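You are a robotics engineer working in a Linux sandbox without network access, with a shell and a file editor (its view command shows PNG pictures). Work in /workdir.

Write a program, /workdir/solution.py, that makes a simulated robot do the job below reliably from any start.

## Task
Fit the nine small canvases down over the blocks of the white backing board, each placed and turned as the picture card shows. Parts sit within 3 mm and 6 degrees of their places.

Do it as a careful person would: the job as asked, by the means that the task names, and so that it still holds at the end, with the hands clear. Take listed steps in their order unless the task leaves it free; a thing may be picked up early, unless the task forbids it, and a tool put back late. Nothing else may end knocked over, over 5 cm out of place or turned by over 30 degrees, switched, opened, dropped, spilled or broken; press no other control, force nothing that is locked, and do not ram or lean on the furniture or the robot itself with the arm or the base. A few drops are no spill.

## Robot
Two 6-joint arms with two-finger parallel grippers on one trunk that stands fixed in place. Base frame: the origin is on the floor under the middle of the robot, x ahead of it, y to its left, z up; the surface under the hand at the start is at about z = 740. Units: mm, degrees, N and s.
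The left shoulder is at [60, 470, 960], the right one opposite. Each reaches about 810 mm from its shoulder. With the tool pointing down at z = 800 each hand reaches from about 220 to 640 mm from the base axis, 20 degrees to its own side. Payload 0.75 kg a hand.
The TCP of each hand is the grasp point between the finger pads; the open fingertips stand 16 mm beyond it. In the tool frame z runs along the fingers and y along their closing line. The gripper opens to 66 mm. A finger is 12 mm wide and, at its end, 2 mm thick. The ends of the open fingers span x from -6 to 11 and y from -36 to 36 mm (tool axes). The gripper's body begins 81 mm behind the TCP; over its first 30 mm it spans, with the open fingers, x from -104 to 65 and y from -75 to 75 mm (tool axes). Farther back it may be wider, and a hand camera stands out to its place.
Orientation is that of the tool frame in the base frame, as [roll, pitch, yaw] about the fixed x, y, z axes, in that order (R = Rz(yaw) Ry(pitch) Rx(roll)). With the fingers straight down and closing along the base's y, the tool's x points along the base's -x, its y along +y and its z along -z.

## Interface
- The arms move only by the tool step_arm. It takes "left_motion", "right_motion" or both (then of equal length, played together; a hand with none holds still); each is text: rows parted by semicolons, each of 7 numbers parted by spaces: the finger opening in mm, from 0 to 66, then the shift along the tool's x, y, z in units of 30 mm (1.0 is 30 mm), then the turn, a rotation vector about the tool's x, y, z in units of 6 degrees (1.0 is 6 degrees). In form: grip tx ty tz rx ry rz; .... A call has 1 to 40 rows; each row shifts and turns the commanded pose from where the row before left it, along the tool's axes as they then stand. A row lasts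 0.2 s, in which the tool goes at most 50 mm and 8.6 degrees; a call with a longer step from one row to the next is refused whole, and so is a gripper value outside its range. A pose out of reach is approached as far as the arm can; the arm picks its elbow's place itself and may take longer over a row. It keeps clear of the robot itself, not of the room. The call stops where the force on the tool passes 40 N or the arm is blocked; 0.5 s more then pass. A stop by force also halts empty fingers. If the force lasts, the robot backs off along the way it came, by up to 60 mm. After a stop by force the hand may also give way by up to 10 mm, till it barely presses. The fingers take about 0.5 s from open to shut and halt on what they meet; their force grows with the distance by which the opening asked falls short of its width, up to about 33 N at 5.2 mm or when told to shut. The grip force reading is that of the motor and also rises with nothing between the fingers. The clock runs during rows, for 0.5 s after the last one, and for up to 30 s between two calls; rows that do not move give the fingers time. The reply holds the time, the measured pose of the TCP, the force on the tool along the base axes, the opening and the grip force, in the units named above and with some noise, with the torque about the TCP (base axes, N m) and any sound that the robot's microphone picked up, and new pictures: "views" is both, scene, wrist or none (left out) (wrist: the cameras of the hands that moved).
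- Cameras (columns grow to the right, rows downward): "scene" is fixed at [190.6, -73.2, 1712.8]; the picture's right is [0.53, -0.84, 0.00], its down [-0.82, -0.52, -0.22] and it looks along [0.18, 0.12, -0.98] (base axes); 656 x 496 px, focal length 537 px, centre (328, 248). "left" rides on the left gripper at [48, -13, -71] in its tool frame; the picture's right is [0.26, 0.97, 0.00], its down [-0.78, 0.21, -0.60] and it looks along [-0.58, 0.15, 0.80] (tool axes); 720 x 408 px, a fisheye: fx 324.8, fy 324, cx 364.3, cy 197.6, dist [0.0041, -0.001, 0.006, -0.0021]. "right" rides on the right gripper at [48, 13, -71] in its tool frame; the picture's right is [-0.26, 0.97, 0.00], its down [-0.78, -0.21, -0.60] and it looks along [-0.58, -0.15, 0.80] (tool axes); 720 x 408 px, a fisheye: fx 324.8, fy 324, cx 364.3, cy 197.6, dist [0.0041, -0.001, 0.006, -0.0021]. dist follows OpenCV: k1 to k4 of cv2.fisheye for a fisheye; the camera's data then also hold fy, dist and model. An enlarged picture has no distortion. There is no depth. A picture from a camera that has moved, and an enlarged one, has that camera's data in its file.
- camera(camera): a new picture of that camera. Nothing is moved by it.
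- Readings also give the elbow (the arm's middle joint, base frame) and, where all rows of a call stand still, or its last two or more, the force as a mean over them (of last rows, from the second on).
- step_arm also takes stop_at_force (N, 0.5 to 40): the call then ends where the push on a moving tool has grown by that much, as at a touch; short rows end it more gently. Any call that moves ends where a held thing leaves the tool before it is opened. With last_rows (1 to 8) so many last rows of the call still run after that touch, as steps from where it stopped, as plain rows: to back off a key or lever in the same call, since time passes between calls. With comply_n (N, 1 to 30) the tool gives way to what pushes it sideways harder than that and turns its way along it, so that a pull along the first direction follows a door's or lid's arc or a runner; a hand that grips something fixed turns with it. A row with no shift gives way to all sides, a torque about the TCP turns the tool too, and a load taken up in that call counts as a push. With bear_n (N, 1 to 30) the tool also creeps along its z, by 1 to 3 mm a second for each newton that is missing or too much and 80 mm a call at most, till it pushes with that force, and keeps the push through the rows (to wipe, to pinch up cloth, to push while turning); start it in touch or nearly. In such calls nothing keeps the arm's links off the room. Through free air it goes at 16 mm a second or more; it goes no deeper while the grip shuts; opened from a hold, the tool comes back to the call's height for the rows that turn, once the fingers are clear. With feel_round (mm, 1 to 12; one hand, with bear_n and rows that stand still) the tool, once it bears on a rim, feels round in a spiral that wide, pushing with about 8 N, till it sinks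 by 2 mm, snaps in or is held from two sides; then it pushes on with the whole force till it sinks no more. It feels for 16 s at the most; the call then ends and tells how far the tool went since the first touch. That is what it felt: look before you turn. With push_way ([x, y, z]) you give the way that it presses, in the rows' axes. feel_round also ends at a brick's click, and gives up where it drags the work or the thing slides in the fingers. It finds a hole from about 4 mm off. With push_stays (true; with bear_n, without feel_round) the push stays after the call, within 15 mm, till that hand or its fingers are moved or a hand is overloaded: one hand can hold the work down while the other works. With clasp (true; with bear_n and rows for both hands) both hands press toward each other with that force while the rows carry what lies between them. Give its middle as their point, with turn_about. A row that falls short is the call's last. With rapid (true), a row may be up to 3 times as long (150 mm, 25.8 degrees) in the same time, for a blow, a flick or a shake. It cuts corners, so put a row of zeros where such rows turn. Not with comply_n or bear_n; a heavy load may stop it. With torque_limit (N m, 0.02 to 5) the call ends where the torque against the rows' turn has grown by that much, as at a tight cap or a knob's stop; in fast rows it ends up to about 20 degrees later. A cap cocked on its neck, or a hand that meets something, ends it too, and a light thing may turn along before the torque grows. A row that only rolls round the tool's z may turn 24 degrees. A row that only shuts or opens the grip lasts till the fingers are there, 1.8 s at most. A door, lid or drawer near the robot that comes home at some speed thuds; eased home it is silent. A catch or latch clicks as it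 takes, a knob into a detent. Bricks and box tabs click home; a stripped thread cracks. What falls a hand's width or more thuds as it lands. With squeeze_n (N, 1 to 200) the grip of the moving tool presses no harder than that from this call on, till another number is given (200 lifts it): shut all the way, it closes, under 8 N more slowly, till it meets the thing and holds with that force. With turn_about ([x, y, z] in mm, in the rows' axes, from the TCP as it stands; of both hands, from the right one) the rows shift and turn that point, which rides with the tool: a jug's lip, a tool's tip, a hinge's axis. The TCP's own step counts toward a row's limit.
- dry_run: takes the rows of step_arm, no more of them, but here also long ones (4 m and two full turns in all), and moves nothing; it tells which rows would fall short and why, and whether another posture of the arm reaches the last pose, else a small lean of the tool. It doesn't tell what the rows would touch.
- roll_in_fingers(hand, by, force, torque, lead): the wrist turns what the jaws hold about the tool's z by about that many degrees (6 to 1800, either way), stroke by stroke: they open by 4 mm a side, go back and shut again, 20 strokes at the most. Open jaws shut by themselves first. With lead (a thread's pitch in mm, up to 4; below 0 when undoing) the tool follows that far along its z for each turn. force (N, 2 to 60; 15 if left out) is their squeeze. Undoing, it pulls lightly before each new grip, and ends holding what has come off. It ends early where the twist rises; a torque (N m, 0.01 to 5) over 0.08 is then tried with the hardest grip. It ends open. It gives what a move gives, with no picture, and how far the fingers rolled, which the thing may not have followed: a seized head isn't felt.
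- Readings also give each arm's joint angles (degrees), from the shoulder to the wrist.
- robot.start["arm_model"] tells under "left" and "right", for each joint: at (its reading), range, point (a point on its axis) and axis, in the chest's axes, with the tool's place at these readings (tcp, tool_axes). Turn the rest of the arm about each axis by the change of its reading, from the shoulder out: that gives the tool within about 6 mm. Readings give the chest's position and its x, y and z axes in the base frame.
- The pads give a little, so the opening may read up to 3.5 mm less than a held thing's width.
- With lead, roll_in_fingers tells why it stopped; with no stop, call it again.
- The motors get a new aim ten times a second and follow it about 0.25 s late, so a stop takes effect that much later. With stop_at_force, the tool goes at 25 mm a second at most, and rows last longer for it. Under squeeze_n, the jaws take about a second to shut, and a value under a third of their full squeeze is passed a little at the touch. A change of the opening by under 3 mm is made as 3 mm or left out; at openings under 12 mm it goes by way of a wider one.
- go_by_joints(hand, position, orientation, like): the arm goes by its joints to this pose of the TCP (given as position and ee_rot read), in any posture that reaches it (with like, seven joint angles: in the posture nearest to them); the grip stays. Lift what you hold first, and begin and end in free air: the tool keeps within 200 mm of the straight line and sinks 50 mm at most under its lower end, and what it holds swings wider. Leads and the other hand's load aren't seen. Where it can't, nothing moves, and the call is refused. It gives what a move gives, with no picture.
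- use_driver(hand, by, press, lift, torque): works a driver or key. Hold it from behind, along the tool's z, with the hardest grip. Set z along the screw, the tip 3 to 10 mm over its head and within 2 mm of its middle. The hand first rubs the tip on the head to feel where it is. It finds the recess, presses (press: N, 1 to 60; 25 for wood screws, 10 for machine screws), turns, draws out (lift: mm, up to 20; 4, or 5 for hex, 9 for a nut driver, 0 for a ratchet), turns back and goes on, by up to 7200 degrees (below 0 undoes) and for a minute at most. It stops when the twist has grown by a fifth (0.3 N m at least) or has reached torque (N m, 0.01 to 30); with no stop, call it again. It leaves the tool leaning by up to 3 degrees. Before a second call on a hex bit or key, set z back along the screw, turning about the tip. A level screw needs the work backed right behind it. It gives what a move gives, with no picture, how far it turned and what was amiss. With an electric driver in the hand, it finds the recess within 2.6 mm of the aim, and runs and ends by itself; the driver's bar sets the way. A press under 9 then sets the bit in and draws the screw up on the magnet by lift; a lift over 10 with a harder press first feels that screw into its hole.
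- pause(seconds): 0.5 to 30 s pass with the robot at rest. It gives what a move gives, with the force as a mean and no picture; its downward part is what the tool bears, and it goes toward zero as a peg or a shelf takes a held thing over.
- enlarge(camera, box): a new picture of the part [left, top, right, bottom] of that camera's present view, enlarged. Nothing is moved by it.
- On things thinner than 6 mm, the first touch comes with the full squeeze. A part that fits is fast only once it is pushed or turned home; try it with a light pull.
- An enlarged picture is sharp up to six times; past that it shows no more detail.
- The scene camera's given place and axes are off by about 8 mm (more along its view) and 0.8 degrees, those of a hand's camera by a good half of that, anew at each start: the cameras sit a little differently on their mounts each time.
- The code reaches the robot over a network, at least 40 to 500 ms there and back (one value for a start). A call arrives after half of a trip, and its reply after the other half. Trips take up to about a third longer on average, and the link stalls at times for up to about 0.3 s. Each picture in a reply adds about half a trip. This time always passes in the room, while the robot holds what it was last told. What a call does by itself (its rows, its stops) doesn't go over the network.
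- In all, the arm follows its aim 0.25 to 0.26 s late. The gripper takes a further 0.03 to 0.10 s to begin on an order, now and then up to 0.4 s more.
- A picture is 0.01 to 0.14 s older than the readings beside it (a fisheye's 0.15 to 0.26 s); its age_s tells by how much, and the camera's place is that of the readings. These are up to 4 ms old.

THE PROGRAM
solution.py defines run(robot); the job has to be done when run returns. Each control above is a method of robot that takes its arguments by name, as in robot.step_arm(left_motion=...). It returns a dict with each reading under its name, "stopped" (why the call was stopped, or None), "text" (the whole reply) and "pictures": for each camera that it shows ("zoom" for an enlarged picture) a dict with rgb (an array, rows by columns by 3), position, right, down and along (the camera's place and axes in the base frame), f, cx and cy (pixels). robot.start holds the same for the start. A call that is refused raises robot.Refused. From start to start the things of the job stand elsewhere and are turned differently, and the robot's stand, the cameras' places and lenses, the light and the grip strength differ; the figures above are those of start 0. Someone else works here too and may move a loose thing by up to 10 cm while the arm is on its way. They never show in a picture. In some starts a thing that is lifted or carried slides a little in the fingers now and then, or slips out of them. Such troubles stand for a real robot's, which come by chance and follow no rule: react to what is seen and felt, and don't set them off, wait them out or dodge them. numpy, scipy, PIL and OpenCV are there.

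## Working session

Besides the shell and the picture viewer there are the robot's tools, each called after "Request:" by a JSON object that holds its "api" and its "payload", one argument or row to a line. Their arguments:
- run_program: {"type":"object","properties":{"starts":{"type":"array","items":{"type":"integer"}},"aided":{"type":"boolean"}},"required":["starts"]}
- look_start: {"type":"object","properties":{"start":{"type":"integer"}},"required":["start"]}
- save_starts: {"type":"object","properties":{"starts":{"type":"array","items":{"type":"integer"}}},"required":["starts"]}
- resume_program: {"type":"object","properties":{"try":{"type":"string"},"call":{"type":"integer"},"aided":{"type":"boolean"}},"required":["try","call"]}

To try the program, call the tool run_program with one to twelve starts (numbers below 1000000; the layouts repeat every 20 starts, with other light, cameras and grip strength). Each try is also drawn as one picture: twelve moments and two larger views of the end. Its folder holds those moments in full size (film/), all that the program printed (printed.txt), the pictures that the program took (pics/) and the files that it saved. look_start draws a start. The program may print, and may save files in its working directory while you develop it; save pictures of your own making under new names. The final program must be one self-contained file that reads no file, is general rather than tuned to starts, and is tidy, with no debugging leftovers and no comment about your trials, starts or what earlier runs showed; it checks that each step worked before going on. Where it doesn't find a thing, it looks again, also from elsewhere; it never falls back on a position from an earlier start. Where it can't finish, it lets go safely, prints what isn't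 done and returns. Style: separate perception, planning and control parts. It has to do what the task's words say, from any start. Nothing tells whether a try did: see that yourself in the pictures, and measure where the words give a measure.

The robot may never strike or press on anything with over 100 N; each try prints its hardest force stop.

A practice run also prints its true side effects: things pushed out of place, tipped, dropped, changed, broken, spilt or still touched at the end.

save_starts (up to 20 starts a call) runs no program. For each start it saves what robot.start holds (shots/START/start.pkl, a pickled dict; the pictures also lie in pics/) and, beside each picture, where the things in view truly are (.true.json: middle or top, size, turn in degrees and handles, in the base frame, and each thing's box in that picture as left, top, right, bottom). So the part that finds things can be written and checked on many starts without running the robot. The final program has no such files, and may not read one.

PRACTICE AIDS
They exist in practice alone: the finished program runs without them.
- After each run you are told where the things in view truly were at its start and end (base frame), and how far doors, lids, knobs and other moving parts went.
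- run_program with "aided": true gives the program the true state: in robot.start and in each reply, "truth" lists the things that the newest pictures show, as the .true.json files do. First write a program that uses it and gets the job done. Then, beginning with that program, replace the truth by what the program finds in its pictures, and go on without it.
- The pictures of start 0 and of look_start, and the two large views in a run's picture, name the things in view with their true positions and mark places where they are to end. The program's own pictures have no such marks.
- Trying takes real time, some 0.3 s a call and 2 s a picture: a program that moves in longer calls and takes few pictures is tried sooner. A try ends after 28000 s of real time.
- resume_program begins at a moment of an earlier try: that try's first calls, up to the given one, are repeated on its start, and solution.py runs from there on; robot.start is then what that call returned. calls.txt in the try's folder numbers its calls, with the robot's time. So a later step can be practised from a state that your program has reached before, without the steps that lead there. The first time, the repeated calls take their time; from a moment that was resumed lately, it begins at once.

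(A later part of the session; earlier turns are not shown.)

Request:
{"api": "run_program", "payload": {
  "starts": [100,119,103,115,116,107,102,109,117,104,111,113]
}}

```text
start 100: the program ran to its end; ended at 488 s after 281 calls; force stops 0; side effects: none; picture: runs/015_start100/film.png
truly, at the start (base frame, mm): small purple canvas middle [435.0, -221.0, 761.0], turned 103.0 degrees; small blue canvas middle [322.0, 348.0, 761.0], turned 85.0 degrees; small teal canvas middle [484.0, 276.0, 761.0], turned 46.0 degrees; small pink canvas middle [388.0, -106.0, 761.0], turned 163.0 degrees; small white canvas middle [515.0, 362.0, 758.0], turned -51.0 degrees; small green canvas middle [323.0, 270.0, 761.0], turned 109.0 degrees; small red canvas middle [521.0, -181.0, 761.0], turned -68.0 degrees; small orange canvas middle [300.0, -106.0, 761.0], turned 130.0 degrees; small yellow canvas middle [400.0, 260.0, 761.0], turned -85.0 degrees; backing board middle [411.0, 50.0, 762.0], turned -90.0 degrees; blue lesson board middle [400.0, 50.0, 749.0], turned -90.0 degrees; thick pin middle [365.0, 436.0, 774.0], turned 90.0 degrees; thick pin middle [324.0, 435.0, 774.0], turned 90.0 degrees; thin pin middle [286.0, 435.0, 774.0], turned 90.0 degrees; thin pin middle [366.0, 475.0, 774.0], turned 90.0 degrees; thin pin middle [405.0, 476.0, 774.0], turned 90.0 degrees
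truly, at the end (base frame, mm): small purple canvas middle [468.0, 118.0, 770.0], turned -90.0 degrees; small blue canvas middle [468.0, 50.0, 770.0], turned -90.0 degrees; small teal canvas middle [469.0, -18.0, 770.0], turned -90.0 degrees; small pink canvas middle [401.0, 117.0, 770.0], turned -90.0 degrees; small white canvas middle [401.0, 50.0, 770.0], turned -90.0 degrees; small green canvas middle [401.0, -18.0, 770.0], turned -90.0 degrees; small red canvas middle [333.0, 118.0, 770.0], turned -90.0 degrees; small orange canvas middle [333.0, 50.0, 770.0], turned -90.0 degrees; small yellow canvas middle [333.0, -18.0, 770.0], turned -90.0 degrees; thin pin middle [286.0, 435.0, 774.0], turned 90.0 degrees; thick pin middle [285.0, 474.0, 774.0], turned 90.0 degrees; thick pin middle [324.0, 435.0, 774.0], turned 90.0 degrees; thin pin middle [366.0, 475.0, 774.0], turned 90.0 degrees; thick pin middle [365.0, 436.0, 774.0], turned 90.0 degrees; guide peg middle [324.0, 475.0, 765.0], turned 90.0 degrees; folded paint shirt middle [380.0, -385.0, 771.0], turned -89.0 degrees
Setback: the canvas lies differently than planned for
Setback: there is no room to put the canvas down as planned
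All nine canvases are fitted.

start 119: the program ran to its end; ended at 728 s after 415 calls; force stops 0; side effects: none; picture: runs/015_start119/film.png
truly, at the start (base frame, mm): small purple canvas middle [436.0, -269.0, 761.0], turned 80.0 degrees; small blue canvas middle [456.0, 203.0, 761.0], turned 168.0 degrees; small teal canvas middle [558.0, 172.0, 761.0], turned 46.0 degrees; small pink canvas middle [352.0, -126.0, 761.0], turned 84.0 degrees; small white canvas middle [535.0, 315.0, 757.0], turned 20.0 degrees; small green canvas middle [353.0, 92.0, 761.0], turned 87.0 degrees; small red canvas middle [617.0, -224.0, 761.0], turned -2.0 degrees; small orange canvas middle [484.0, -150.0, 761.0], turned 81.0 degrees; small yellow canvas middle [635.0, 261.0, 761.0], turned -167.0 degrees; backing board middle [510.0, 0.0, 762.0], turned -90.0 degrees; blue lesson board middle [500.0, 0.0, 749.0], turned -90.0 degrees; thin pin middle [386.0, 385.0, 774.0], turned 90.0 degrees; thick pin middle [424.0, 386.0, 774.0], turned 90.0 degrees; thick pin middle [465.0, 386.0, 774.0], turned 90.0 degrees; thick pin middle [385.0, 424.0, 774.0], turned 90.0 degrees; thin pin middle [466.0, 425.0, 774.0], turned 90.0 degrees
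truly, at the end (base frame, mm): small purple canvas middle [569.0, 67.0, 770.0], turned -90.0 degrees; small blue canvas middle [569.0, -1.0, 770.0], turned -90.0 degrees; small teal canvas middle [569.0, -68.0, 770.0], turned -90.0 degrees; small pink canvas middle [501.0, 68.0, 770.0], turned -90.0 degrees; small white canvas middle [501.0, -1.0, 770.0], turned -90.0 degrees; small green canvas middle [501.0, -68.0, 770.0], turned -90.0 degrees; small red canvas middle [433.0, 67.0, 770.0], turned -90.0 degrees; small orange canvas middle [433.0, 0.0, 770.0], turned -90.0 degrees; small yellow canvas middle [433.0, -68.0, 770.0], turned -90.0 degrees; thin pin middle [386.0, 385.0, 774.0], turned 90.0 degrees; thick pin middle [385.0, 424.0, 774.0], turned 90.0 degrees; thick pin middle [424.0, 386.0, 774.0], turned 90.0 degrees; guide peg middle [424.0, 425.0, 765.0], turned 90.0 degrees; thin pin middle [466.0, 425.0, 774.0], turned 90.0 degrees; thick pin middle [465.0, 386.0, 774.0], turned 90.0 degrees; pin block middle [445.0, 405.0, 753.0], turned -90.0 degrees
Setback: the canvas is not seen in the fingers
Setback: the canvas is not seen in the fingers
Setback: the canvas is not seen in the fingers
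Setback: the canvas is not seen in the fingers
Setback: the canvas is not seen in the fingers
Setback: the canvas is not seen in the fingers
Setback: the canvas is not seen in the fingers
Setback: the canvas is not seen in the fingers
All nine canvases are fitted.

start 103: the program ran to its end; ended at 689 s after 340 calls; force stops 0; side effects: none; picture: runs/015_start103/film.png
truly, at the start (base frame, mm): small purple canvas middle [619.0, -254.0, 758.0], turned 77.0 degrees; small blue canvas middle [440.0, 262.0, 757.0], turned -94.0 degrees; small teal canvas middle [517.0, 111.0, 761.0], turned -64.0 degrees; small pink canvas middle [544.0, -288.0, 761.0], turned -83.0 degrees; small white canvas middle [533.0, 226.0, 761.0], turned 127.0 degrees; small green canvas middle [320.0, 226.0, 761.0], turned -75.0 degrees; small red canvas middle [330.0, -261.0, 761.0], turned -146.0 degrees; small orange canvas middle [445.0, -227.0, 761.0], turned -165.0 degrees; small yellow canvas middle [435.0, 143.0, 761.0], turned -44.0 degrees; thin pin middle [336.0, 335.0, 774.0], turned 90.0 degrees; thick pin middle [374.0, 335.0, 774.0], turned 90.0 degrees; thick pin middle [335.0, 374.0, 774.0], turned 90.0 degrees; thick pin middle [415.0, 336.0, 774.0], turned 90.0 degrees; backing board middle [460.0, -50.0, 762.0], turned -90.0 degrees; blue lesson board middle [450.0, -50.0, 749.0], turned -90.0 degrees; guide peg middle [374.0, 375.0, 765.0], turned 90.0 degrees
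truly, at the end (base frame, mm): small purple canvas middle [519.0, 18.0, 770.0], turned -90.0 degrees; small blue canvas middle [519.0, -49.0, 770.0], turned -90.0 degrees; small teal canvas middle [519.0, -117.0, 770.0], turned -90.0 degrees; small pink canvas middle [451.0, 19.0, 770.0], turned -90.0 degrees; small white canvas middle [451.0, -49.0, 770.0], turned -90.0 degrees; small green canvas middle [451.0, -117.0, 770.0], turned -90.0 degrees; small red canvas middle [383.0, 19.0, 770.0], turned -90.0 degrees; small orange canvas middle [383.0, -50.0, 770.0], turned -90.0 degrees; small yellow canvas middle [383.0, -118.0, 770.0], turned -90.0 degrees; thick pin middle [335.0, 374.0, 774.0], turned 90.0 degrees; thin pin middle [336.0, 335.0, 774.0], turned 90.0 degrees; thick pin middle [374.0, 335.0, 774.0], turned 90.0 degrees; guide peg middle [374.0, 375.0, 765.0], turned 90.0 degrees; thin pin middle [416.0, 375.0, 774.0], turned 90.0 degrees; thick pin middle [415.0, 336.0, 774.0], turned 90.0 degrees; pin block middle [395.0, 355.0, 753.0], turned -90.0 degrees
All nine canvases are fitted.

start 115: the program ran to its end; ended at 667 s after 334 calls; force stops 0; side effects: none; picture: runs/015_start115/film.png
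truly, at the start (base frame, mm): small purple canvas middle [548.0, -220.0, 761.0], turned 60.0 degrees; small blue canvas middle [386.0, 228.0, 761.0], turned 173.0 degrees; small teal canvas middle [460.0, 265.0, 757.0], turned -68.0 degrees; small pink canvas middle [544.0, -320.0, 761.0], turned -157.0 degrees; small white canvas middle [618.0, 162.0, 758.0], turned -179.0 degrees; small green canvas middle [350.0, 122.0, 761.0], turned 3.0 degrees; small red canvas middle [335.0, -313.0, 761.0], turned 122.0 degrees; small orange canvas middle [463.0, -230.0, 761.0], turned -73.0 degrees; small yellow canvas middle [531.0, 234.0, 761.0], turned -178.0 degrees; backing board middle [461.0, -50.0, 762.0], turned -90.0 degrees; thin pin middle [336.0, 335.0, 774.0], turned 90.0 degrees; blue lesson board middle [450.0, -50.0, 749.0], turned -90.0 degrees; thick pin middle [374.0, 336.0, 774.0], turned 90.0 degrees; thick pin middle [415.0, 336.0, 774.0], turned 90.0 degrees; thick pin middle [335.0, 374.0, 774.0], turned 90.0 degrees; thin pin middle [416.0, 375.0, 774.0], turned 90.0 degrees
truly, at the end (base frame, mm): small purple canvas middle [519.0, 17.0, 770.0], turned -90.0 degrees; small blue canvas middle [519.0, -50.0, 770.0], turned -90.0 degrees; small teal canvas middle [519.0, -118.0, 770.0], turned -90.0 degrees; small pink canvas middle [451.0, 17.0, 770.0], turned -90.0 degrees; small white canvas middle [451.0, -51.0, 770.0], turned -90.0 degrees; small green canvas middle [451.0, -118.0, 770.0], turned -90.0 degrees; small red canvas middle [383.0, 18.0, 770.0], turned -90.0 degrees; small orange canvas middle [383.0, -51.0, 770.0], turned -90.0 degrees; small yellow canvas middle [383.0, -119.0, 770.0], turned -90.0 degrees; thick pin middle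 [335.0, 374.0, 774.0], turned 90.0 degrees; thin pin middle [336.0, 335.0, 774.0], turned 90.0 degrees; thick pin middle [374.0, 336.0, 774.0], turned 90.0 degrees; guide peg middle [374.0, 375.0, 765.0], turned 90.0 degrees; thin pin middle [416.0, 375.0, 774.0], turned 90.0 degrees; thick pin middle [415.0, 336.0, 774.0], turned 90.0 degrees; pin block middle [395.0, 355.0, 753.0], turned -90.0 degrees
All nine canvases are fitted.

start 116: the program ran to its end; ended at 600 s after 305 calls; force stops 0; side effects: none; picture: runs/015_start116/film.png
truly, at the start (base frame, mm): small purple canvas middle [511.0, -156.0, 761.0], turned 32.0 degrees; small blue canvas middle [303.0, 77.0, 761.0], turned 179.0 degrees; small teal canvas middle [436.0, 356.0, 759.0], turned -14.0 degrees; small pink canvas middle [321.0, -117.0, 761.0], turned 177.0 degrees; small white canvas middle [576.0, 282.0, 761.0], turned 155.0 degrees; small green canvas middle [332.0, 332.0, 761.0], turned 55.0 degrees; small red canvas middle [398.0, -216.0, 761.0], turned -124.0 degrees; small orange canvas middle [604.0, -137.0, 761.0], turned -51.0 degrees; small yellow canvas middle [450.0, 244.0, 761.0], turned -134.0 degrees; thin pin middle [336.0, 435.0, 774.0], turned 90.0 degrees; thick pin middle [374.0, 435.0, 774.0], turned 90.0 degrees; thick pin middle [415.0, 436.0, 774.0], turned 90.0 degrees; backing board middle [460.0, 50.0, 762.0], turned -90.0 degrees; thick pin middle [335.0, 474.0, 774.0], turned 90.0 degrees; thin pin middle [416.0, 475.0, 774.0], turned 90.0 degrees; blue lesson board middle [450.0, 50.0, 749.0], turned -90.0 degrees
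truly, at the end (base frame, mm): small purple canvas middle [519.0, 117.0, 770.0], turned -90.0 degrees; small blue canvas middle [519.0, 49.0, 770.0], turned -90.0 degrees; small teal canvas middle [519.0, -19.0, 770.0], turned -90.0 degrees; small pink canvas middle [451.0, 117.0, 770.0], turned -90.0 degrees; small white canvas middle [451.0, 49.0, 770.0], turned -90.0 degrees; small green canvas middle [451.0, -18.0, 770.0], turned -90.0 degrees; small red canvas middle [383.0, 117.0, 770.0], turned -90.0 degrees; small orange canvas middle [383.0, 50.0, 770.0], turned -90.0 degrees; small yellow canvas middle [383.0, -18.0, 770.0], turned -90.0 degrees; thin pin middle [336.0, 435.0, 774.0], turned 90.0 degrees; thick pin middle [335.0, 474.0, 774.0], turned 90.0 degrees; thick pin middle [374.0, 435.0, 774.0], turned 90.0 degrees; thick pin middle [415.0, 436.0, 774.0], turned 90.0 degrees; thin pin middle [416.0, 475.0, 774.0], turned 90.0 degrees; pin block middle [395.0, 455.0, 753.0], turned -90.0 degrees; thin pin middle [455.0, 476.0, 774.0], turned 90.0 degrees
Setback: there is no room to put the canvas down as planned
All nine canvases are fitted.

start 107: the program ran to its end; ended at 969 s after 578 calls; force stops 0; side effects: none; picture: runs/015_start107/film.png
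truly, at the start (base frame, mm): small purple canvas middle [512.0, -255.0, 761.0], turned -67.0 degrees; small blue canvas middle [433.0, 315.0, 757.0], turned 93.0 degrees; small teal canvas middle [483.0, 174.0, 761.0], turned -61.0 degrees; small pink canvas middle [300.0, -172.0, 761.0], turned -93.0 degrees; small white canvas middle [303.0, 309.0, 758.0], turned -158.0 degrees; small green canvas middle [335.0, 205.0, 761.0], turned -39.0 degrees; small red canvas middle [307.0, -241.0, 761.0], turned 75.0 degrees; small orange canvas middle [424.0, -220.0, 761.0], turned 28.0 degrees; small yellow canvas middle [557.0, 158.0, 761.0], turned -178.0 degrees; thick pin middle [365.0, 386.0, 774.0], turned 90.0 degrees; thick pin middle [324.0, 385.0, 774.0], turned 90.0 degrees; thin pin middle [286.0, 385.0, 774.0], turned 90.0 degrees; backing board middle [411.0, 0.0, 762.0], turned -90.0 degrees; thin pin middle [366.0, 425.0, 774.0], turned 90.0 degrees; thin pin middle [405.0, 426.0, 774.0], turned 90.0 degrees; blue lesson board middle [400.0, 0.0, 749.0], turned -90.0 degrees
truly, at the end (base frame, mm): small purple canvas middle [469.0, 67.0, 770.0], turned -90.0 degrees; small blue canvas middle [469.0, -1.0, 770.0], turned -90.0 degrees; small teal canvas middle [469.0, -69.0, 770.0], turned -90.0 degrees; small pink canvas middle [401.0, 68.0, 770.0], turned -90.0 degrees; small white canvas middle [401.0, -1.0, 770.0], turned -90.0 degrees; small green canvas middle [401.0, -69.0, 770.0], turned -90.0 degrees; small red canvas middle [333.0, 67.0, 770.0], turned -90.0 degrees; small orange canvas middle [333.0, -1.0, 770.0], turned -90.0 degrees; small yellow canvas middle [333.0, -69.0, 770.0], turned -90.0 degrees; thick pin middle [285.0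, 424.0, 774.0], turned 90.0 degrees; thin pin middle [366.0, 425.0, 774.0], turned 90.0 degrees; guide peg middle [324.0, 425.0, 765.0], turned 90.0 degrees; thick pin middle [365.0, 386.0, 774.0], turned 90.0 degrees; thin pin middle [405.0, 426.0, 774.0], turned 90.0 degrees; folded paint shirt middle [380.0, -435.0, 771.0], turned -89.0 degrees; pin block middle [345.0, 405.0, 753.0], turned -90.0 degrees
Setback: the canvas is not where it was seen
Setback: the canvas is not seen in the fingers
Setback: the canvas is not seen in the fingers
Setback: the canvas is not seen in the fingers
Setback: the canvas is not seen in the fingers
Setback: the canvas is not where it was seen
Setback: the canvas is not seen in the fingers
Setback: the canvas is not seen in the fingers
Setback: the canvas is not seen in the fingers
Setback: the canvas is not seen in the fingers
Setback: the canvas is not where it was seen
Setback: the canvas is not where it was seen
Setback: the canvas is not where it was seen
Setback: the canvas is not where it was seen
Setback: the canvas is not where it was seen
Setback: the canvas is not seen in the fingers
Setback: the canvas is not seen in the fingers
Setback: the canvas is not seen in the fingers
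Setback: the canvas is not seen in the fingers
Setback: the canvas is not where it was seen
Setback: the canvas is not where it was seen
Setback: the canvas is not where it was seen
Setback: the canvas is not where it was seen
Setback: the canvas is not where it was seen
Setback: the canvas is not where it was seen
Setback: the canvas is not where it was seen
Setback: the canvas is not seen in the fingers
Setback: the canvas is not seen in the fingers
Setback: the canvas is not seen in the fingers
Setback: the canvas is not seen in the fingers
Setback: the canvas is not seen in the fingers
Setback: the canvas is not seen in the fingers
Setback: the canvas is not seen in the fingers
Setback: the canvas is not seen in the fingers
Setback: the canvas is not where it was seen
Setback: the canvas is not where it was seen
Setback: the canvas is not where it was seen
Setback: the canvas is not where it was seen
Setback: the canvas is not where it was seen
Setback: the canvas is not where it was seen
All nine canvases are fitted.

start 102: the program ran to its end; ended at 593 s after 300 calls; force stops 0; side effects: none; picture: runs/015_start102/film.png
truly, at the start (base frame, mm): small purple canvas middle [518.0, -285.0, 761.0], turned -17.0 degrees; small blue canvas middle [338.0, 226.0, 761.0], turned -121.0 degrees; small teal canvas middle [416.0, 110.0, 761.0], turned -177.0 degrees; small pink canvas middle [320.0, -223.0, 761.0], turned -22.0 degrees; small white canvas middle [597.0, 256.0, 758.0], turned -48.0 degrees; small green canvas middle [466.0, 176.0, 761.0], turned 96.0 degrees; small red canvas middle [350.0, -305.0, 761.0], turned 89.0 degrees; small orange canvas middle [614.0, -235.0, 760.0], turned -82.0 degrees; small yellow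 canvas middle [493.0, 264.0, 757.0], turned 78.0 degrees; backing board middle [460.0, -50.0, 762.0], turned -90.0 degrees; blue lesson board middle [450.0, -50.0, 749.0], turned -90.0 degrees; thick pin middle [374.0, 335.0, 774.0], turned 90.0 degrees; thin pin middle [336.0, 335.0, 774.0], turned 90.0 degrees; thick pin middle [415.0, 336.0, 774.0], turned 90.0 degrees; thin pin middle [416.0, 375.0, 774.0], turned 90.0 degrees; thick pin middle [335.0, 374.0, 774.0], turned 90.0 degrees
truly, at the end (base frame, mm): small purple canvas middle [519.0, 19.0, 770.0], turned -90.0 degrees; small blue canvas middle [519.0, -49.0, 770.0], turned -90.0 degrees; small teal canvas middle [519.0, -117.0, 770.0], turned -90.0 degrees; small pink canvas middle [451.0, 19.0, 770.0], turned -90.0 degrees; small white canvas middle [451.0, -49.0, 770.0], turned -90.0 degrees; small green canvas middle [451.0, -117.0, 770.0], turned -90.0 degrees; small red canvas middle [383.0, 19.0, 770.0], turned -90.0 degrees; small orange canvas middle [383.0, -49.0, 770.0], turned -90.0 degrees; small yellow canvas middle [383.0, -117.0, 770.0], turned -90.0 degrees; thick pin middle [335.0, 374.0, 774.0], turned 90.0 degrees; thin pin middle [336.0, 335.0, 774.0], turned 90.0 degrees; thick pin middle [374.0, 335.0, 774.0], turned 90.0 degrees; guide peg middle [374.0, 375.0, 765.0], turned 90.0 degrees; thin pin middle [416.0, 375.0, 774.0], turned 90.0 degrees; thick pin middle [415.0, 336.0, 774.0], turned 90.0 degrees; pin block middle [395.0, 355.0, 753.0], turned -90.0 degrees
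Setback: the canvas lies differently than planned for
All nine canvases are fitted.

start 109: the program ran to its end; ended at 525 s after 322 calls; force stops 0; side effects: none; picture: runs/015_start109/film.png
truly, at the start (base frame, mm): small purple canvas middle [450.0, -305.0, 761.0], turned -5.0 degrees; small blue canvas middle [319.0, 245.0, 761.0], turned -168.0 degrees; small teal canvas middle [606.0, 143.0, 761.0], turned -86.0 degrees; small pink canvas middle [389.0, -227.0, 761.0], turned -55.0 degrees; small white canvas middle [568.0, 248.0, 761.0], turned 15.0 degrees; small green canvas middle [493.0, 231.0, 761.0], turned 173.0 degrees; small red canvas middle [522.0, -294.0, 761.0], turned 177.0 degrees; small orange canvas middle [302.0, -91.0, 761.0], turned -89.0 degrees; small yellow canvas middle [462.0, 110.0, 761.0], turned 9.0 degrees; backing board middle [461.0, -50.0, 762.0], turned -90.0 degrees; blue lesson board middle [450.0, -50.0, 749.0], turned -90.0 degrees; thin pin middle [336.0, 335.0, 774.0], turned 90.0 degrees; thick pin middle [374.0, 335.0, 774.0], turned 90.0 degrees; thick pin middle [415.0, 336.0, 774.0], turned 90.0 degrees; thick pin middle [335.0, 374.0, 774.0], turned 90.0 degrees; thin pin middle [416.0, 375.0, 774.0], turned 90.0 degrees
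truly, at the end (base frame, mm): small purple canvas middle [519.0, 19.0, 770.0], turned -90.0 degrees; small blue canvas middle [519.0, -49.0, 770.0], turned -90.0 degrees; small teal canvas middle [519.0, -117.0, 770.0], turned -90.0 degrees; small pink canvas middle [451.0, 19.0, 770.0], turned -90.0 degrees; small white canvas middle [451.0, -50.0, 770.0], turned -90.0 degrees; small green canvas middle [451.0, -117.0, 770.0], turned -90.0 degrees; small red canvas middle [383.0, 19.0, 770.0], turned -90.0 degrees; small orange canvas middle [383.0, -49.0, 770.0], turned -90.0 degrees; small yellow canvas middle [383.0, -118.0, 770.0], turned -90.0 degrees; thick pin middle [335.0, 374.0, 774.0], turned 90.0 degrees; thin pin middle [336.0, 335.0, 774.0], turned 90.0 degrees; thick pin middle [374.0, 335.0, 774.0], turned 90.0 degrees; guide peg middle [374.0, 375.0, 765.0], turned 90.0 degrees; thin pin middle [416.0, 375.0, 774.0], turned 90.0 degrees; thick pin middle [415.0, 336.0, 774.0], turned 90.0 degrees; pin block middle [395.0, 355.0, 753.0], turned -90.0 degrees
All nine canvases are fitted.

start 117: the program ran to its end; ended at 822 s after 467 calls; force stops 0; side effects: none; picture: runs/015_start117/film.png
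truly, at the start (base frame, mm): small purple canvas middle [476.0, -224.0, 761.0], turned -84.0 degrees; small blue canvas middle [397.0, 296.0, 761.0], turned 145.0 degrees; small teal canvas middle [567.0, 181.0, 761.0], turned -56.0 degrees; small pink canvas middle [400.0, -172.0, 761.0], turned -93.0 degrees; small white canvas middle [634.0, 313.0, 758.0], turned 17.0 degrees; small green canvas middle [369.0, 174.0, 761.0], turned 38.0 degrees; small red canvas middle [400.0, -255.0, 761.0], turned 89.0 degrees; small orange canvas middle [551.0, -237.0, 761.0], turned 88.0 degrees; small yellow canvas middle [498.0, 285.0, 761.0], turned -106.0 degrees; thin pin middle [386.0, 385.0, 774.0], turned 90.0 degrees; thick pin middle [424.0, 386.0, 774.0], turned 90.0 degrees; thick pin middle [465.0, 386.0, 774.0], turned 90.0 degrees; thick pin middle [385.0, 424.0, 774.0], turned 90.0 degrees; thin pin middle [466.0, 425.0, 774.0], turned 90.0 degrees; guide peg middle [424.0, 425.0, 765.0], turned 90.0 degrees; pin block middle [445.0, 405.0, 753.0], turned -90.0 degrees
truly, at the end (base frame, mm): small purple canvas middle [569.0, 69.0, 770.0], turned -90.0 degrees; small blue canvas middle [569.0, 1.0, 770.0], turned -90.0 degrees; small teal canvas middle [569.0, -68.0, 770.0], turned -90.0 degrees; small pink canvas middle [501.0, 68.0, 770.0], turned -90.0 degrees; small white canvas middle [501.0, 0.0, 770.0], turned -90.0 degrees; small green canvas middle [501.0, -67.0, 770.0], turned -89.0 degrees; small red canvas middle [432.0, 69.0, 770.0], turned -90.0 degrees; small orange canvas middle [432.0, 0.0, 770.0], turned -90.0 degrees; small yellow canvas middle [434.0, -68.0, 770.0], turned -90.0 degrees; thin pin middle [386.0, 385.0, 774.0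], turned 90.0 degrees; thick pin middle [385.0, 424.0, 774.0], turned 90.0 degrees; thick pin middle [424.0, 386.0, 774.0], turned 90.0 degrees; guide peg middle [424.0, 425.0, 765.0], turned 90.0 degrees; thin pin middle [466.0, 425.0, 774.0], turned 90.0 degrees; thick pin middle [465.0, 386.0, 774.0], turned 90.0 degrees; pin block middle [445.0, 405.0, 753.0], turned -90.0 degrees
Setback: the left arm stopped: stopped in row 6 (left hand): the held thing left the tool; the commanded pose is now the measured one
Setback: there is no room to put the canvas down as planned
Setback: there is no room to put the canvas down as planned
Setback: there is no room to put the canvas down as planned
Setback: the canvas lies differently than planned for
All nine canvases are fitted.

start 104: the program ran to its end; ended at 618 s after 319 calls; force stops 0; side effects: none; picture: runs/015_start104/film.png
truly, at the start (base frame, mm): small purple canvas middle [424.0, -275.0, 761.0], turned 84.0 degrees; small blue canvas middle [374.0, 304.0, 760.0], turned -115.0 degrees; small teal canvas middle [506.0, 316.0, 757.0], turned 101.0 degrees; small pink canvas middle [400.0, -172.0, 761.0], turned -93.0 degrees; small white canvas middle [629.0, 232.0, 761.0], turned -121.0 degrees; small green canvas middle [423.0, 163.0, 761.0], turned -22.0 degrees; small red canvas middle [482.0, -180.0, 761.0], turned -86.0 degrees; small orange canvas middle [557.0, -162.0, 761.0], turned 95.0 degrees; small yellow canvas middle [559.0, 151.0, 761.0], turned 90.0 degrees; thin pin middle [386.0, 385.0, 774.0], turned 90.0 degrees; thick pin middle [424.0, 385.0, 774.0], turned 90.0 degrees; thick pin middle [465.0, 386.0, 774.0], turned 90.0 degrees; thick pin middle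 [385.0, 424.0, 774.0], turned 90.0 degrees; backing board middle [510.0, 0.0, 762.0], turned -90.0 degrees; thin pin middle [466.0, 425.0, 774.0], turned 90.0 degrees; blue lesson board middle [500.0, 0.0, 749.0], turned -90.0 degrees
truly, at the end (base frame, mm): small purple canvas middle [570.0, 67.0, 770.0], turned -90.0 degrees; small blue canvas middle [570.0, -1.0, 770.0], turned -90.0 degrees; small teal canvas middle [570.0, -68.0, 770.0], turned -90.0 degrees; small pink canvas middle [502.0, 67.0, 770.0], turned -90.0 degrees; small white canvas middle [501.0, -1.0, 770.0], turned -90.0 degrees; small green canvas middle [501.0, -68.0, 770.0], turned -90.0 degrees; small red canvas middle [434.0, 68.0, 770.0], turned -90.0 degrees; small orange canvas middle [433.0, 0.0, 770.0], turned -90.0 degrees; small yellow canvas middle [433.0, -68.0, 770.0], turned -90.0 degrees; thin pin middle [386.0, 385.0, 774.0], turned 90.0 degrees; thick pin middle [385.0, 424.0, 774.0], turned 90.0 degrees; thick pin middle [424.0, 385.0, 774.0], turned 90.0 degrees; guide peg middle [424.0, 425.0, 765.0], turned 90.0 degrees; thin pin middle [466.0, 425.0, 774.0], turned 90.0 degrees; thick pin middle [465.0, 386.0, 774.0], turned 90.0 degrees; pin block middle [445.0, 405.0, 753.0], turned -90.0 degrees
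All nine canvases are fitted.

start 111: the program ran to its end; ended at 583 s after 338 calls; force stops 0; side effects: none; picture: runs/015_start111/film.png
truly, at the start (base frame, mm): small purple canvas middle [500.0, -255.0, 761.0], turned -5.0 degrees; small blue canvas middle [374.0, 290.0, 761.0], turned 94.0 degrees; small teal canvas middle [597.0, 285.0, 761.0], turned -108.0 degrees; small pink canvas middle [384.0, -178.0, 761.0], turned -138.0 degrees; small white canvas middle [506.0, 162.0, 761.0], turned -67.0 degrees; small green canvas middle [381.0, 187.0, 761.0], turned 95.0 degrees; small red canvas middle [609.0, -154.0, 761.0], turned 18.0 degrees; small orange canvas middle [523.0, -155.0, 761.0], turned -111.0 degrees; small yellow canvas middle [484.0, 285.0, 761.0], turned -177.0 degrees; thin pin middle [386.0, 385.0, 774.0], turned 90.0 degrees; thick pin middle [424.0, 386.0, 774.0], turned 90.0 degrees; thick pin middle [465.0, 386.0, 774.0], turned 90.0 degrees; thick pin middle [385.0, 424.0, 774.0], turned 90.0 degrees; thin pin middle [466.0, 425.0, 774.0], turned 90.0 degrees; guide peg middle [424.0, 425.0, 765.0], turned 90.0 degrees; pin block middle [445.0, 405.0, 753.0], turned -90.0 degrees
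truly, at the end (base frame, mm): small purple canvas middle [569.0, 67.0, 770.0], turned -90.0 degrees; small blue canvas middle [570.0, -1.0, 770.0], turned -90.0 degrees; small teal canvas middle [569.0, -69.0, 770.0], turned -89.0 degrees; small pink canvas middle [501.0, 67.0, 770.0], turned -90.0 degrees; small white canvas middle [501.0, -1.0, 770.0], turned -90.0 degrees; small green canvas middle [502.0, -68.0, 770.0], turned -90.0 degrees; small red canvas middle [433.0, 67.0, 770.0], turned -89.0 degrees; small orange canvas middle [433.0, 0.0, 770.0], turned -90.0 degrees; small yellow canvas middle [434.0, -69.0, 770.0], turned -90.0 degrees; thin pin middle [386.0, 385.0, 774.0], turned 90.0 degrees; thick pin middle [385.0, 424.0, 774.0], turned 90.0 degrees; thick pin middle [424.0, 386.0, 774.0], turned 90.0 degrees; guide peg middle [424.0, 425.0, 765.0], turned 90.0 degrees; thin pin middle [466.0, 425.0, 774.0], turned 90.0 degrees; thick pin middle [465.0, 386.0, 774.0], turned 90.0 degrees; pin block middle [445.0, 405.0, 753.0], turned -90.0 degrees
Setback: there is no room to put the canvas down as planned
All nine canvases are fitted.

start 113: the program ran to its end; ended at 715 s after 380 calls; force stops 0; side effects: none; picture: runs/015_start113/film.png
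truly, at the start (base frame, mm): small purple canvas middle [564.0, -311.0, 761.0], turned 154.0 degrees; small blue canvas middle [626.0, 115.0, 761.0], turned 112.0 degrees; small teal canvas middle [635.0, 198.0, 761.0], turned -136.0 degrees; small pink canvas middle [469.0, -272.0, 761.0], turned -113.0 degrees; small white canvas middle [502.0, 73.0, 761.0], turned -78.0 degrees; small green canvas middle [365.0, 67.0, 761.0], turned 150.0 degrees; small red canvas middle [380.0, -302.0, 761.0], turned 53.0 degrees; small orange canvas middle [658.0, -329.0, 761.0], turned -134.0 degrees; small yellow canvas middle [513.0, 192.0, 761.0], turned -102.0 degrees; backing board middle [511.0, -100.0, 762.0], turned -90.0 degrees; blue lesson board middle [500.0, -100.0, 749.0], turned -90.0 degrees; thin pin middle [386.0, 285.0, 774.0], turned 90.0 degrees; thick pin middle [424.0, 285.0, 774.0], turned 90.0 degrees; thick pin middle [465.0, 286.0, 774.0], turned 90.0 degrees; thick pin middle [385.0, 324.0, 774.0], turned 90.0 degrees; guide peg middle [424.0, 325.0, 765.0], turned 90.0 degrees
truly, at the end (base frame, mm): small purple canvas middle [569.0, -32.0, 770.0], turned -90.0 degrees; small blue canvas middle [520.0, 43.0, 761.0], turned 155.0 degrees; small teal canvas middle [569.0, -168.0, 770.0], turned -90.0 degrees; small pink canvas middle [501.0, -31.0, 770.0], turned -90.0 degrees; small white canvas middle [500.0, -100.0, 770.0], turned -90.0 degrees; small green canvas middle [500.0, -168.0, 770.0], turned -90.0 degrees; small red canvas middle [433.0, -32.0, 770.0], turned -90.0 degrees; small orange canvas middle [433.0, -100.0, 770.0], turned -90.0 degrees; small yellow canvas middle [432.0, -168.0, 770.0], turned -90.0 degrees; thick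 pin middle [385.0, 324.0, 774.0], turned 90.0 degrees; thin pin middle [386.0, 285.0, 774.0], turned 90.0 degrees; guide peg middle [424.0, 325.0, 765.0], turned 90.0 degrees; thick pin middle [424.0, 285.0, 774.0], turned 90.0 degrees; comb handle middle [382.0, 580.0, 772.0], turned -90.0 degrees; thin pin middle [466.0, 325.0, 774.0], turned 90.0 degrees; thick pin middle [465.0, 286.0, 774.0], turned 90.0 degrees
Setback: the canvas lies differently than planned for
Setback: the canvas lies differently than planned for
Setback: the left arm stopped: stopped in row 9 (left hand): the held thing left the tool; the commanded pose is now the measured one
Setback: the canvas lies differently than planned for
Setback: the fingers did not get down beside the canvas
Setback: the canvas did not go all the way down
Setback: the canvas did not go all the way down
Setback: the canvas did not go all the way down
Setback: the canvas did not go over its block
Not fitted: the canvas of row 1, column 2 of the card.
```

```bash
cd /workdir && grep -n "" runs/015_start113/log.txt | grep -v "board \|settle" | sed -n '/PICK.*blue/,$p' | cut -c1-220 | head -150
```

```text
31:[58] PICK left blue [125.3 214.2  11.3] yaw -158.4 slope 0.4 tip [ -0.  -15.  -10.4] lean -24.0 roll 0.0 side 90.0 t 120.9
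32:[61] TROUBLE the canvas lies differently than planned for
33:[61] PICK right pink [ -30.2 -171.9    9.7] yaw -23.3 slope 0.5 tip [  0.    0.  -11.2] lean 16.0 roll 0.0 side 180.0 t 130.1
37:[72]   hold tip [  0.5   0.2 -11.5] lean 16.5 roll 0.1 side 180.0 | was tip [  0.1   1.  -11.6] lean 15.9 roll -0.3 side 180.0 w 49.1 match 0.93
39:[72]  EASE pink
41:[77]   touch aim [-0.3 -0.3  5. ] at [-0.5 -0.6  4. ] rot [-0.1  0.   0.2] [3.2, 4.6, 2.8]
42:[77]  DOWN pink SEAT
43:[78]   touch aim [ 0.   0.  -2.5] at [0.4 0.1 0.9] rot [-0.1 -0.1  0.2] [-15.9, -17.8, 5.1]
45:[84]   saw pink [0.3 0.2 0.9] yaw 0.2 slope 0.2 moved 0.0 0.0 match 0.80
46:[84] PICK left teal [134.1 296.9  11.7] yaw -46.2 slope 0.2 tip [ 15.   -0.  -11.2] lean 16.0 roll 0.0 side 180.0 t 170.0
47:[87] TROUBLE the canvas lies differently than planned for
48:[87] PICK left blue [129.6 213.3  11.7] yaw -158.2 slope 0.2 tip [ -0.  -15.  -10.4] lean 24.0 roll 0.0 side -90.0 t 181.8
51:[96] STOPPED stopped in row 9 (left hand): the held thing left the tool; the commanded pose is now the measured one
52:[97] TROUBLE the left arm stopped: stopped in row 9 (left hand): the held thing left the tool; the commanded pose is now the measured one
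54:[103] SEARCH ['blue']
55:[106]  found {'tea': [137, 296, 11], 'whi': [2, 172, 10], 'gre': [-134, 166, 10], 'yel': [13, 291, 10], 'red': [-120, -201, 10], 'ora': [157, -228, 11], 'pur': [68, 68, 19], 'pin': [0, 68, 19], 'blu': [45, 138, 20]}
56:[106] PICK left blue [ 45.5 138.2  19.9] yaw -163.8 slope 28.5 tip [ -0.  -15.   -8.2] lean 47.0 roll 0.0 side -90.0 t 213.2
58:[108]   saw blue [ 45.7 138.1  20.1] yaw -163.5 slope 28.7 moved 0.3 0.5 match 0.97
59:[108] TROUBLE the canvas lies differently than planned for
60:[108] PICK left white [  2.  172.6  10. ] yaw 11.9 slope 0.4 tip [  0.    0.  -11.2] lean 16.0 roll 0.0 side 90.0 t 218.5
63:[119]   hold tip [  0.2   0.7 -11. ] lean 15.5 roll -0.0 side 89.6 | was tip [  0.3   0.2 -10.8] lean 16.0 roll -0.0 side 89.7 w 49.1 match 0.96
64:[119]  DOWN white REST [-146.   30.    9.] yaw 0.0 slope 0.0
65:[120]   touch aim [ 0.   0.  -2.5] at [ 1.4 -2.2 -0.2] rot [-0.6 -0.4  0.1] [-9.2, 14.8, 4.5]
67:[126]   saw white [-144.1   26.3    8.8] yaw 0.1 slope 0.9 moved 1.8 1.3 match 0.96
68:[126] PICK right green [-135.2  166.     9.6] yaw -119.7 slope 0.2 tip [  0.    0.  -12.1] lean -8.0 roll 0.0 side 180.0 t 247.3
72:[137] TROUBLE the fingers did not get down beside the canvas
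73:[137] PICK left yellow [ 13.8 293.2   8.4] yaw -12.0 slope 0.2 tip [  0.   0. -13.] lean -0.0 roll 0.0 side -90.0 t 267.9
77:[148]   hold tip [ -0.1  -0.1 -11.5] lean -0.1 roll -0.0 side -89.8 | was tip [  1.9  -0.5 -11.5] lean 0.0 roll 0.4 side -90.2 w 49.1 match 0.94
78:[148]  DOWN yellow REST [-35. 150.   9.] yaw 165.0 slope 0.0
79:[149]   touch aim [ 0.   0.  -2.5] at [ 3.1 -4.6 17.6] rot [-0.8 -0.9  0.1] [-0.7, 1.1, 18.7]
80:[150]   hold tip [ -0.1   0.1 -11.7] lean 0.8 roll 0.3 side -90.0 | was tip [ -0.1  -0.1 -11.5] lean -0.1 roll -0.0 side -89.8 w 49.1 match 0.94
81:[151]   touch aim [-0.1 -0.2 -7.2] at [ 4.  -6.9 15.8] rot [-1.9 -1.1 -0. ] [-1.5, 1.5, 19.7]
82:[152]   hold tip [  0.1   0.5 -12.6] lean 3.0 roll 2.2 side -90.1 | was tip [ -0.1   0.1 -11.7] lean 0.8 roll 0.3 side -90.0 w 49.1 match 0.94
83:[153] TROUBLE the canvas did not go all the way down
84:[155]   hold tip [ -0.    0.5 -12.5] lean 3.0 roll 1.6 side -90.4 | was tip [  0.1   0.5 -12.6] lean 3.0 roll 2.2 side -90.1 w 49.1 match 0.89
86:[155]  DOWN yellow REST [-35. 150.   9.] yaw -105.0 slope 0.0
87:[156]   touch aim [ 0.   0.  -2.5] at [-0.2 -2.4  9.5] rot [-0.4 -0.4  0.2] [-9.9, 9.7, 13.3]
88:[157]   hold tip [ -0.2  -1.7 -13.4] lean -20.1 roll -0.7 side -90.1 | was tip [ -0.    0.5 -12.5] lean 3.0 roll 1.6 side -90.4 w 49.1 match 0.86
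89:[158]   touch aim [-4.1  1.5 -7.3] at [-9.7  0.8 11.4] rot [3.  9.3 0.7] [-14.6, 11.2, 8.2]
90:[159]   hold tip [ -0.2  -1.9 -13.4] lean -22.9 roll -0.6 side -89.9 | was tip [ -0.2  -1.7 -13.4] lean -20.1 roll -0.7 side -90.1 w 49.1 match 0.85
91:[161] TROUBLE the canvas did not go all the way down
92:[163]   hold tip [ -0.1  -2.5 -13.6] lean -26.5 roll -0.3 side -89.7 | was tip [ -0.2  -1.9 -13.4] lean -22.9 roll -0.6 side -89.9 w 49.1 match 0.83
93:[163]  DOWN yellow REST [-35. 150.   9.] yaw 75.0 slope 0.0
94:[164]   touch aim [ 0.   0.  -2.5] at [ 1.6 -5.   9.9] rot [-1.  -0.6  0.1] [-0.9, 0.1, 12.1]
95:[165]   hold tip [ -0.2  -0.5 -15.1] lean -7.5 roll -0.1 side -90.0 | was tip [ -0.1  -2.5 -13.6] lean -26.5 roll -0.3 side -89.7 w 49.1 match 0.89
96:[166]   touch aim [-3.2  0.9 -7.4] at [ 0.3 -5.7  7.8] rot [ 3.9 17.1 -0.8] [-2.6, 1.5, 13.1]
97:[167]   hold tip [ -0.1   1.5 -17. ] lean 12.8 roll 0.3 side -90.0 | was tip [ -0.2  -0.5 -15.1] lean -7.5 roll -0.1 side -90.0 w 48.8 match 0.89
98:[168] TROUBLE the canvas did not go all the way down
99:[168] PUTBACK
100:[170]   touch aim [ 50.4 145.1   4.4] at [ 50.2 145.6   5.1] rot [ 25.5  14.5 -85.8] [3.0, -1.6, 2.6]
102:[176]   saw yellow [ 14.  289.9   9.6] yaw -12.7 slope 0.3 moved 7.4 12.5 match 0.94
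103:[176] PICK right red [-120.3 -201.4   10.2] yaw 143.4 slope 1.0 tip [  0.   0. -13.] lean -0.0 roll 0.0 side -0.0 t 352.6
107:[187]   hold tip [ -1.6   0.  -12.2] lean 0.6 roll 0.3 side 0.4 | was tip [ -1.9   0.3 -12.4] lean 0.3 roll 0.2 side 0.3 w 49.1 match 0.92
109:[187]  EASE red
111:[190]   touch aim [-0.3 -0.3  5. ] at [-0.  -0.2  3.8] rot [ 0.1  0.1 -0.4] [0.2, 0.4, 3.1]
112:[190]  DOWN red SEAT
113:[191]   touch aim [ 0.   0.  -2.5] at [0.6 0.3 0.3] rot [ 0.1 -0.2 -0.5] [-0.4, -1.4, 9.4]
115:[197]   saw red [0.5 0.3 0.3] yaw -0.5 slope 0.2 moved 0.0 0.0 match 0.81
116:[197] PICK right orange [ 156.8 -228.3   11.3] yaw -43.8 slope 0.3 tip [  0.    0.  -12.1] lean 8.0 roll 0.0 side -90.0 t 394.2
120:[208]   hold tip [ -0.2  -1.2 -11.2] lean 7.4 roll -0.3 side -90.0 | was tip [  0.6  -1.1 -11.6] lean 7.6 roll -0.1 side -90.0 w 49.1 match 0.95
122:[208]  EASE orange
124:[213]   touch aim [-0.3 -0.3  5. ] at [-0.4 -0.1  4. ] rot [ 0.2 -0.1 -0. ] [2.8, 3.2, 3.0]
125:[213]  DOWN orange SEAT
126:[214]   touch aim [ 0.   0.  -2.5] at [0.3 0.2 0.3] rot [ 0.2 -0.1 -0. ] [-9.3, -7.2, 8.8]
128:[220]   saw orange [0.3 0.1 0.3] yaw -0.0 slope 0.2 moved 0.0 0.0 match 0.97
129:[220] PICK right white [-143.4   26.3   10.2] yaw 0.2 slope 0.2 tip [  0.   0. -13.] lean -0.0 roll 0.0 side -0.0 t 431.2
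133:[231]   hold tip [  0.2  -0.1 -12.7] lean 0.1 roll 0.0 side 0.1 | was tip [  0.9   1.3 -12.9] lean -0.2 roll 0.3 side 0.2 w 49.1 match 0.91
135:[231]  EASE white
137:[237]   touch aim [-0.3 -0.3  5. ] at [1.  1.4 9.9] rot [ 0.4 -0.5 -0.1] [-6.0, -4.4, 10.5]
138:[238]   touch aim [-0.5 -0.6  5. ] at [0.9 1.2 9.9] rot [ 0.3 -0.4 -0.1] [-1.1, -0.4, 10.2]
139:[239]   touch aim [-0.9 -1.2  5. ] at [0.9 1.1 9.8] rot [ 0.3 -0.4 -0.1] [-3.6, -2.6, 8.6]
140:[240]   touch aim [ 0.9 -1.5  5. ] at [0.9 1.2 9.7] rot [ 0.4 -0.4 -0.1] [-5.5, -4.2, 11.4]
141:[241]   touch aim [-1.7  0.5  5. ] at [0.8 1.  9.6] rot [ 0.3 -0.4 -0.1] [2.4, 1.4, 10.9]
142:[242]   touch aim [-1.5 -2.   5. ] at [0.5 0.8 9.8] rot [ 0.6 -0.8 -0.1] [14.8, 12.0, -0.9]
143:[243] TROUBLE the canvas did not go over its block
144:[245]   hold tip [  0.4  -0.1 -12.8] lean -0.8 roll 0.1 side 0.1 | was tip [  0.2  -0.1 -12.7] lean 0.1 roll 0.0 side 0.1 w 49.1 match 0.90
146:[245]  EASE white
148:[251]   touch aim [-0.3 -0.3  5. ] at [-0.6  0.1  3.2] rot [ 0.   0.  -0.2] [3.7, 2.8, 1.5]
149:[251]  DOWN white SEAT
150:[252]   touch aim [ 0.   0.  -2.5] at [-0.4  0.1  0.4] rot [ 0.   0.  -0.2] [-15.2, -13.8, 11.4]
152:[258]   saw white [-0.4  0.1  0.4] yaw -0.2 slope 0.0 moved 0.0 0.0 match 0.93
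153:[258] PICK left teal [134.  297.9  10.1] yaw -46.2 slope 0.4 tip [ 15.   -0.  -10.4] lean 24.0 roll 0.0 side 180.0 t 486.9
156:[272]   hold tip [ 15.9  -0.1 -10.9] lean 24.4 roll -0.1 side 179.4 | was tip [ 15.2   1.2 -11.1] lean 24.2 roll -0.4 side -180.0 w 49.1 match 0.92
158:[272]  DOWN teal REST [-146.   30.    9.] yaw 0.0 slope 0.0
159:[273]   touch aim [ 0.   0.  -2.5] at [ 1.  -0.1  0.1] rot [-0.  -0.1  0.1] [3.2, -11.1, 10.6]
161:[279]   saw teal [-145.1   30.1    9.5] yaw 0.1 slope 0.1 moved 0.5 0.2 match 0.94
162:[279] PICK right teal [-145.1   30.1    9.5] yaw 0.1 slope 0.1 tip [  0.   0. -13.] lean -0.0 roll 0.0 side 180.0 t 533.0
165:[292]   hold tip [  0.2   0.2 -13.6] lean 0.5 roll -0.3 side -179.4 | was tip [  0.6   0.1 -13.8] lean 0.1 roll -0.1 side -179.3 w 49.1 match 0.93
167:[292]  EASE teal
169:[296]   touch aim [-0.3 -0.2  5. ] at [-0.7 -0.4  2.3] rot [-0.   0.   0.3] [-4.8, -3.5, 3.4]
170:[296]  DOWN teal SEAT
171:[297]   touch aim [ 0.   0.  -2.5] at [0.3 0.1 0.5] rot [ 0.1 -0.1  0.4] [-20.4, -12.7, 10.2]
173:[303]   saw teal [0.3 0.  0.5] yaw 0.4 slope 0.1 moved 0.0 0.0 match 0.90
174:[303] PICK right green [-135.4  166.1    9.6] yaw -119.8 slope 0.2 tip [  0.    0.  -12.1] lean -8.0 roll 0.0 side 180.0 t 577.5
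177:[315]   hold tip [ -0.2   0.1 -12.6] lean -8.0 roll 0.1 side 179.9 | was tip [  0.1  -0.4 -11.2] lean -7.7 roll 0.0 side 179.7 w 49.1 match 0.96
179:[315]  EASE green
181:[320]   touch aim [-0.3 -0.2  5. ] at [-0.5 -0.5  2.9] rot [-0.2  0.1 -0.3] [-2.4, -2.4, 3.8]
182:[320]  DOWN green SEAT
183:[321]   touch aim [ 0.   0.  -2.5] at [-0.2 -0.7  0.6] rot [-0.1  0.1 -0.2] [-2.6, -3.7, 10.8]
185:[327]   saw green [-0.1 -0.6  0.6] yaw -0.2 slope 0.2 moved 0.0 0.0 match 0.96
186:[327] PICK left yellow [ 15.1 291.    8.1] yaw -12.9 slope 0.5 tip [  0.    0.  -11.2] lean 16.0 roll 0.0 side -90.0 t 617.0
189:[337]   hold tip [ -0.1  -0.2 -12.1] lean 16.2 roll -0.1 side -89.9 | was tip [  0.5  -0.4 -12.1] lean 16.0 roll 0.1 side -89.9 w 49.1 match 0.92
190:[337]  DOWN yellow REST [-140.  150.    9.] yaw 30.0 slope 0.0
191:[338]   touch aim [ 0.   0.  -2.5] at [ 0.5 -0.9  0.3] rot [ 0.  -0.2  0.2] [8.3, -11.2, 12.2]
192:[344]   saw yellow [-139.1  149.2    9.2] yaw 30.2 slope 0.3 moved 0.5 0.1 match 0.94
193:[344] PICK right yellow [-139.1  149.2    9.2] yaw 30.2 slope 0.3 tip [  0.    0.  -12.1] lean 8.0 roll 0.0 side -90.0 t 653.2
196:[362]   hold tip [ -0.2  -0.7 -14.6] lean 7.8 roll 0.2 side -89.8 | was tip [ -0.6  -0.4 -14.7] lean 8.0 roll 0.1 side -89.7 w 49.1 match 0.92
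197:[362]  EASE yellow
199:[368]   touch aim [-0.3 -0.3  5. ] at [-0.4 -0.1  2.4] rot [-0.1  0.  -0.2] [4.1, 2.7, 3.7]
200:[368]  DOWN yellow SEAT
201:[369]   touch aim [ 0.   0.  -2.5] at [ 0.  -0.2  0.5] rot [ 0.  -0.1 -0.1] [-6.5, -5.0, 13.5]
202:[375]   saw yellow [-0.  -0.2  0.5] yaw -0.1 slope 0.1 moved 0.0 0.0 match 0.86
205:[380] cpu 29
```

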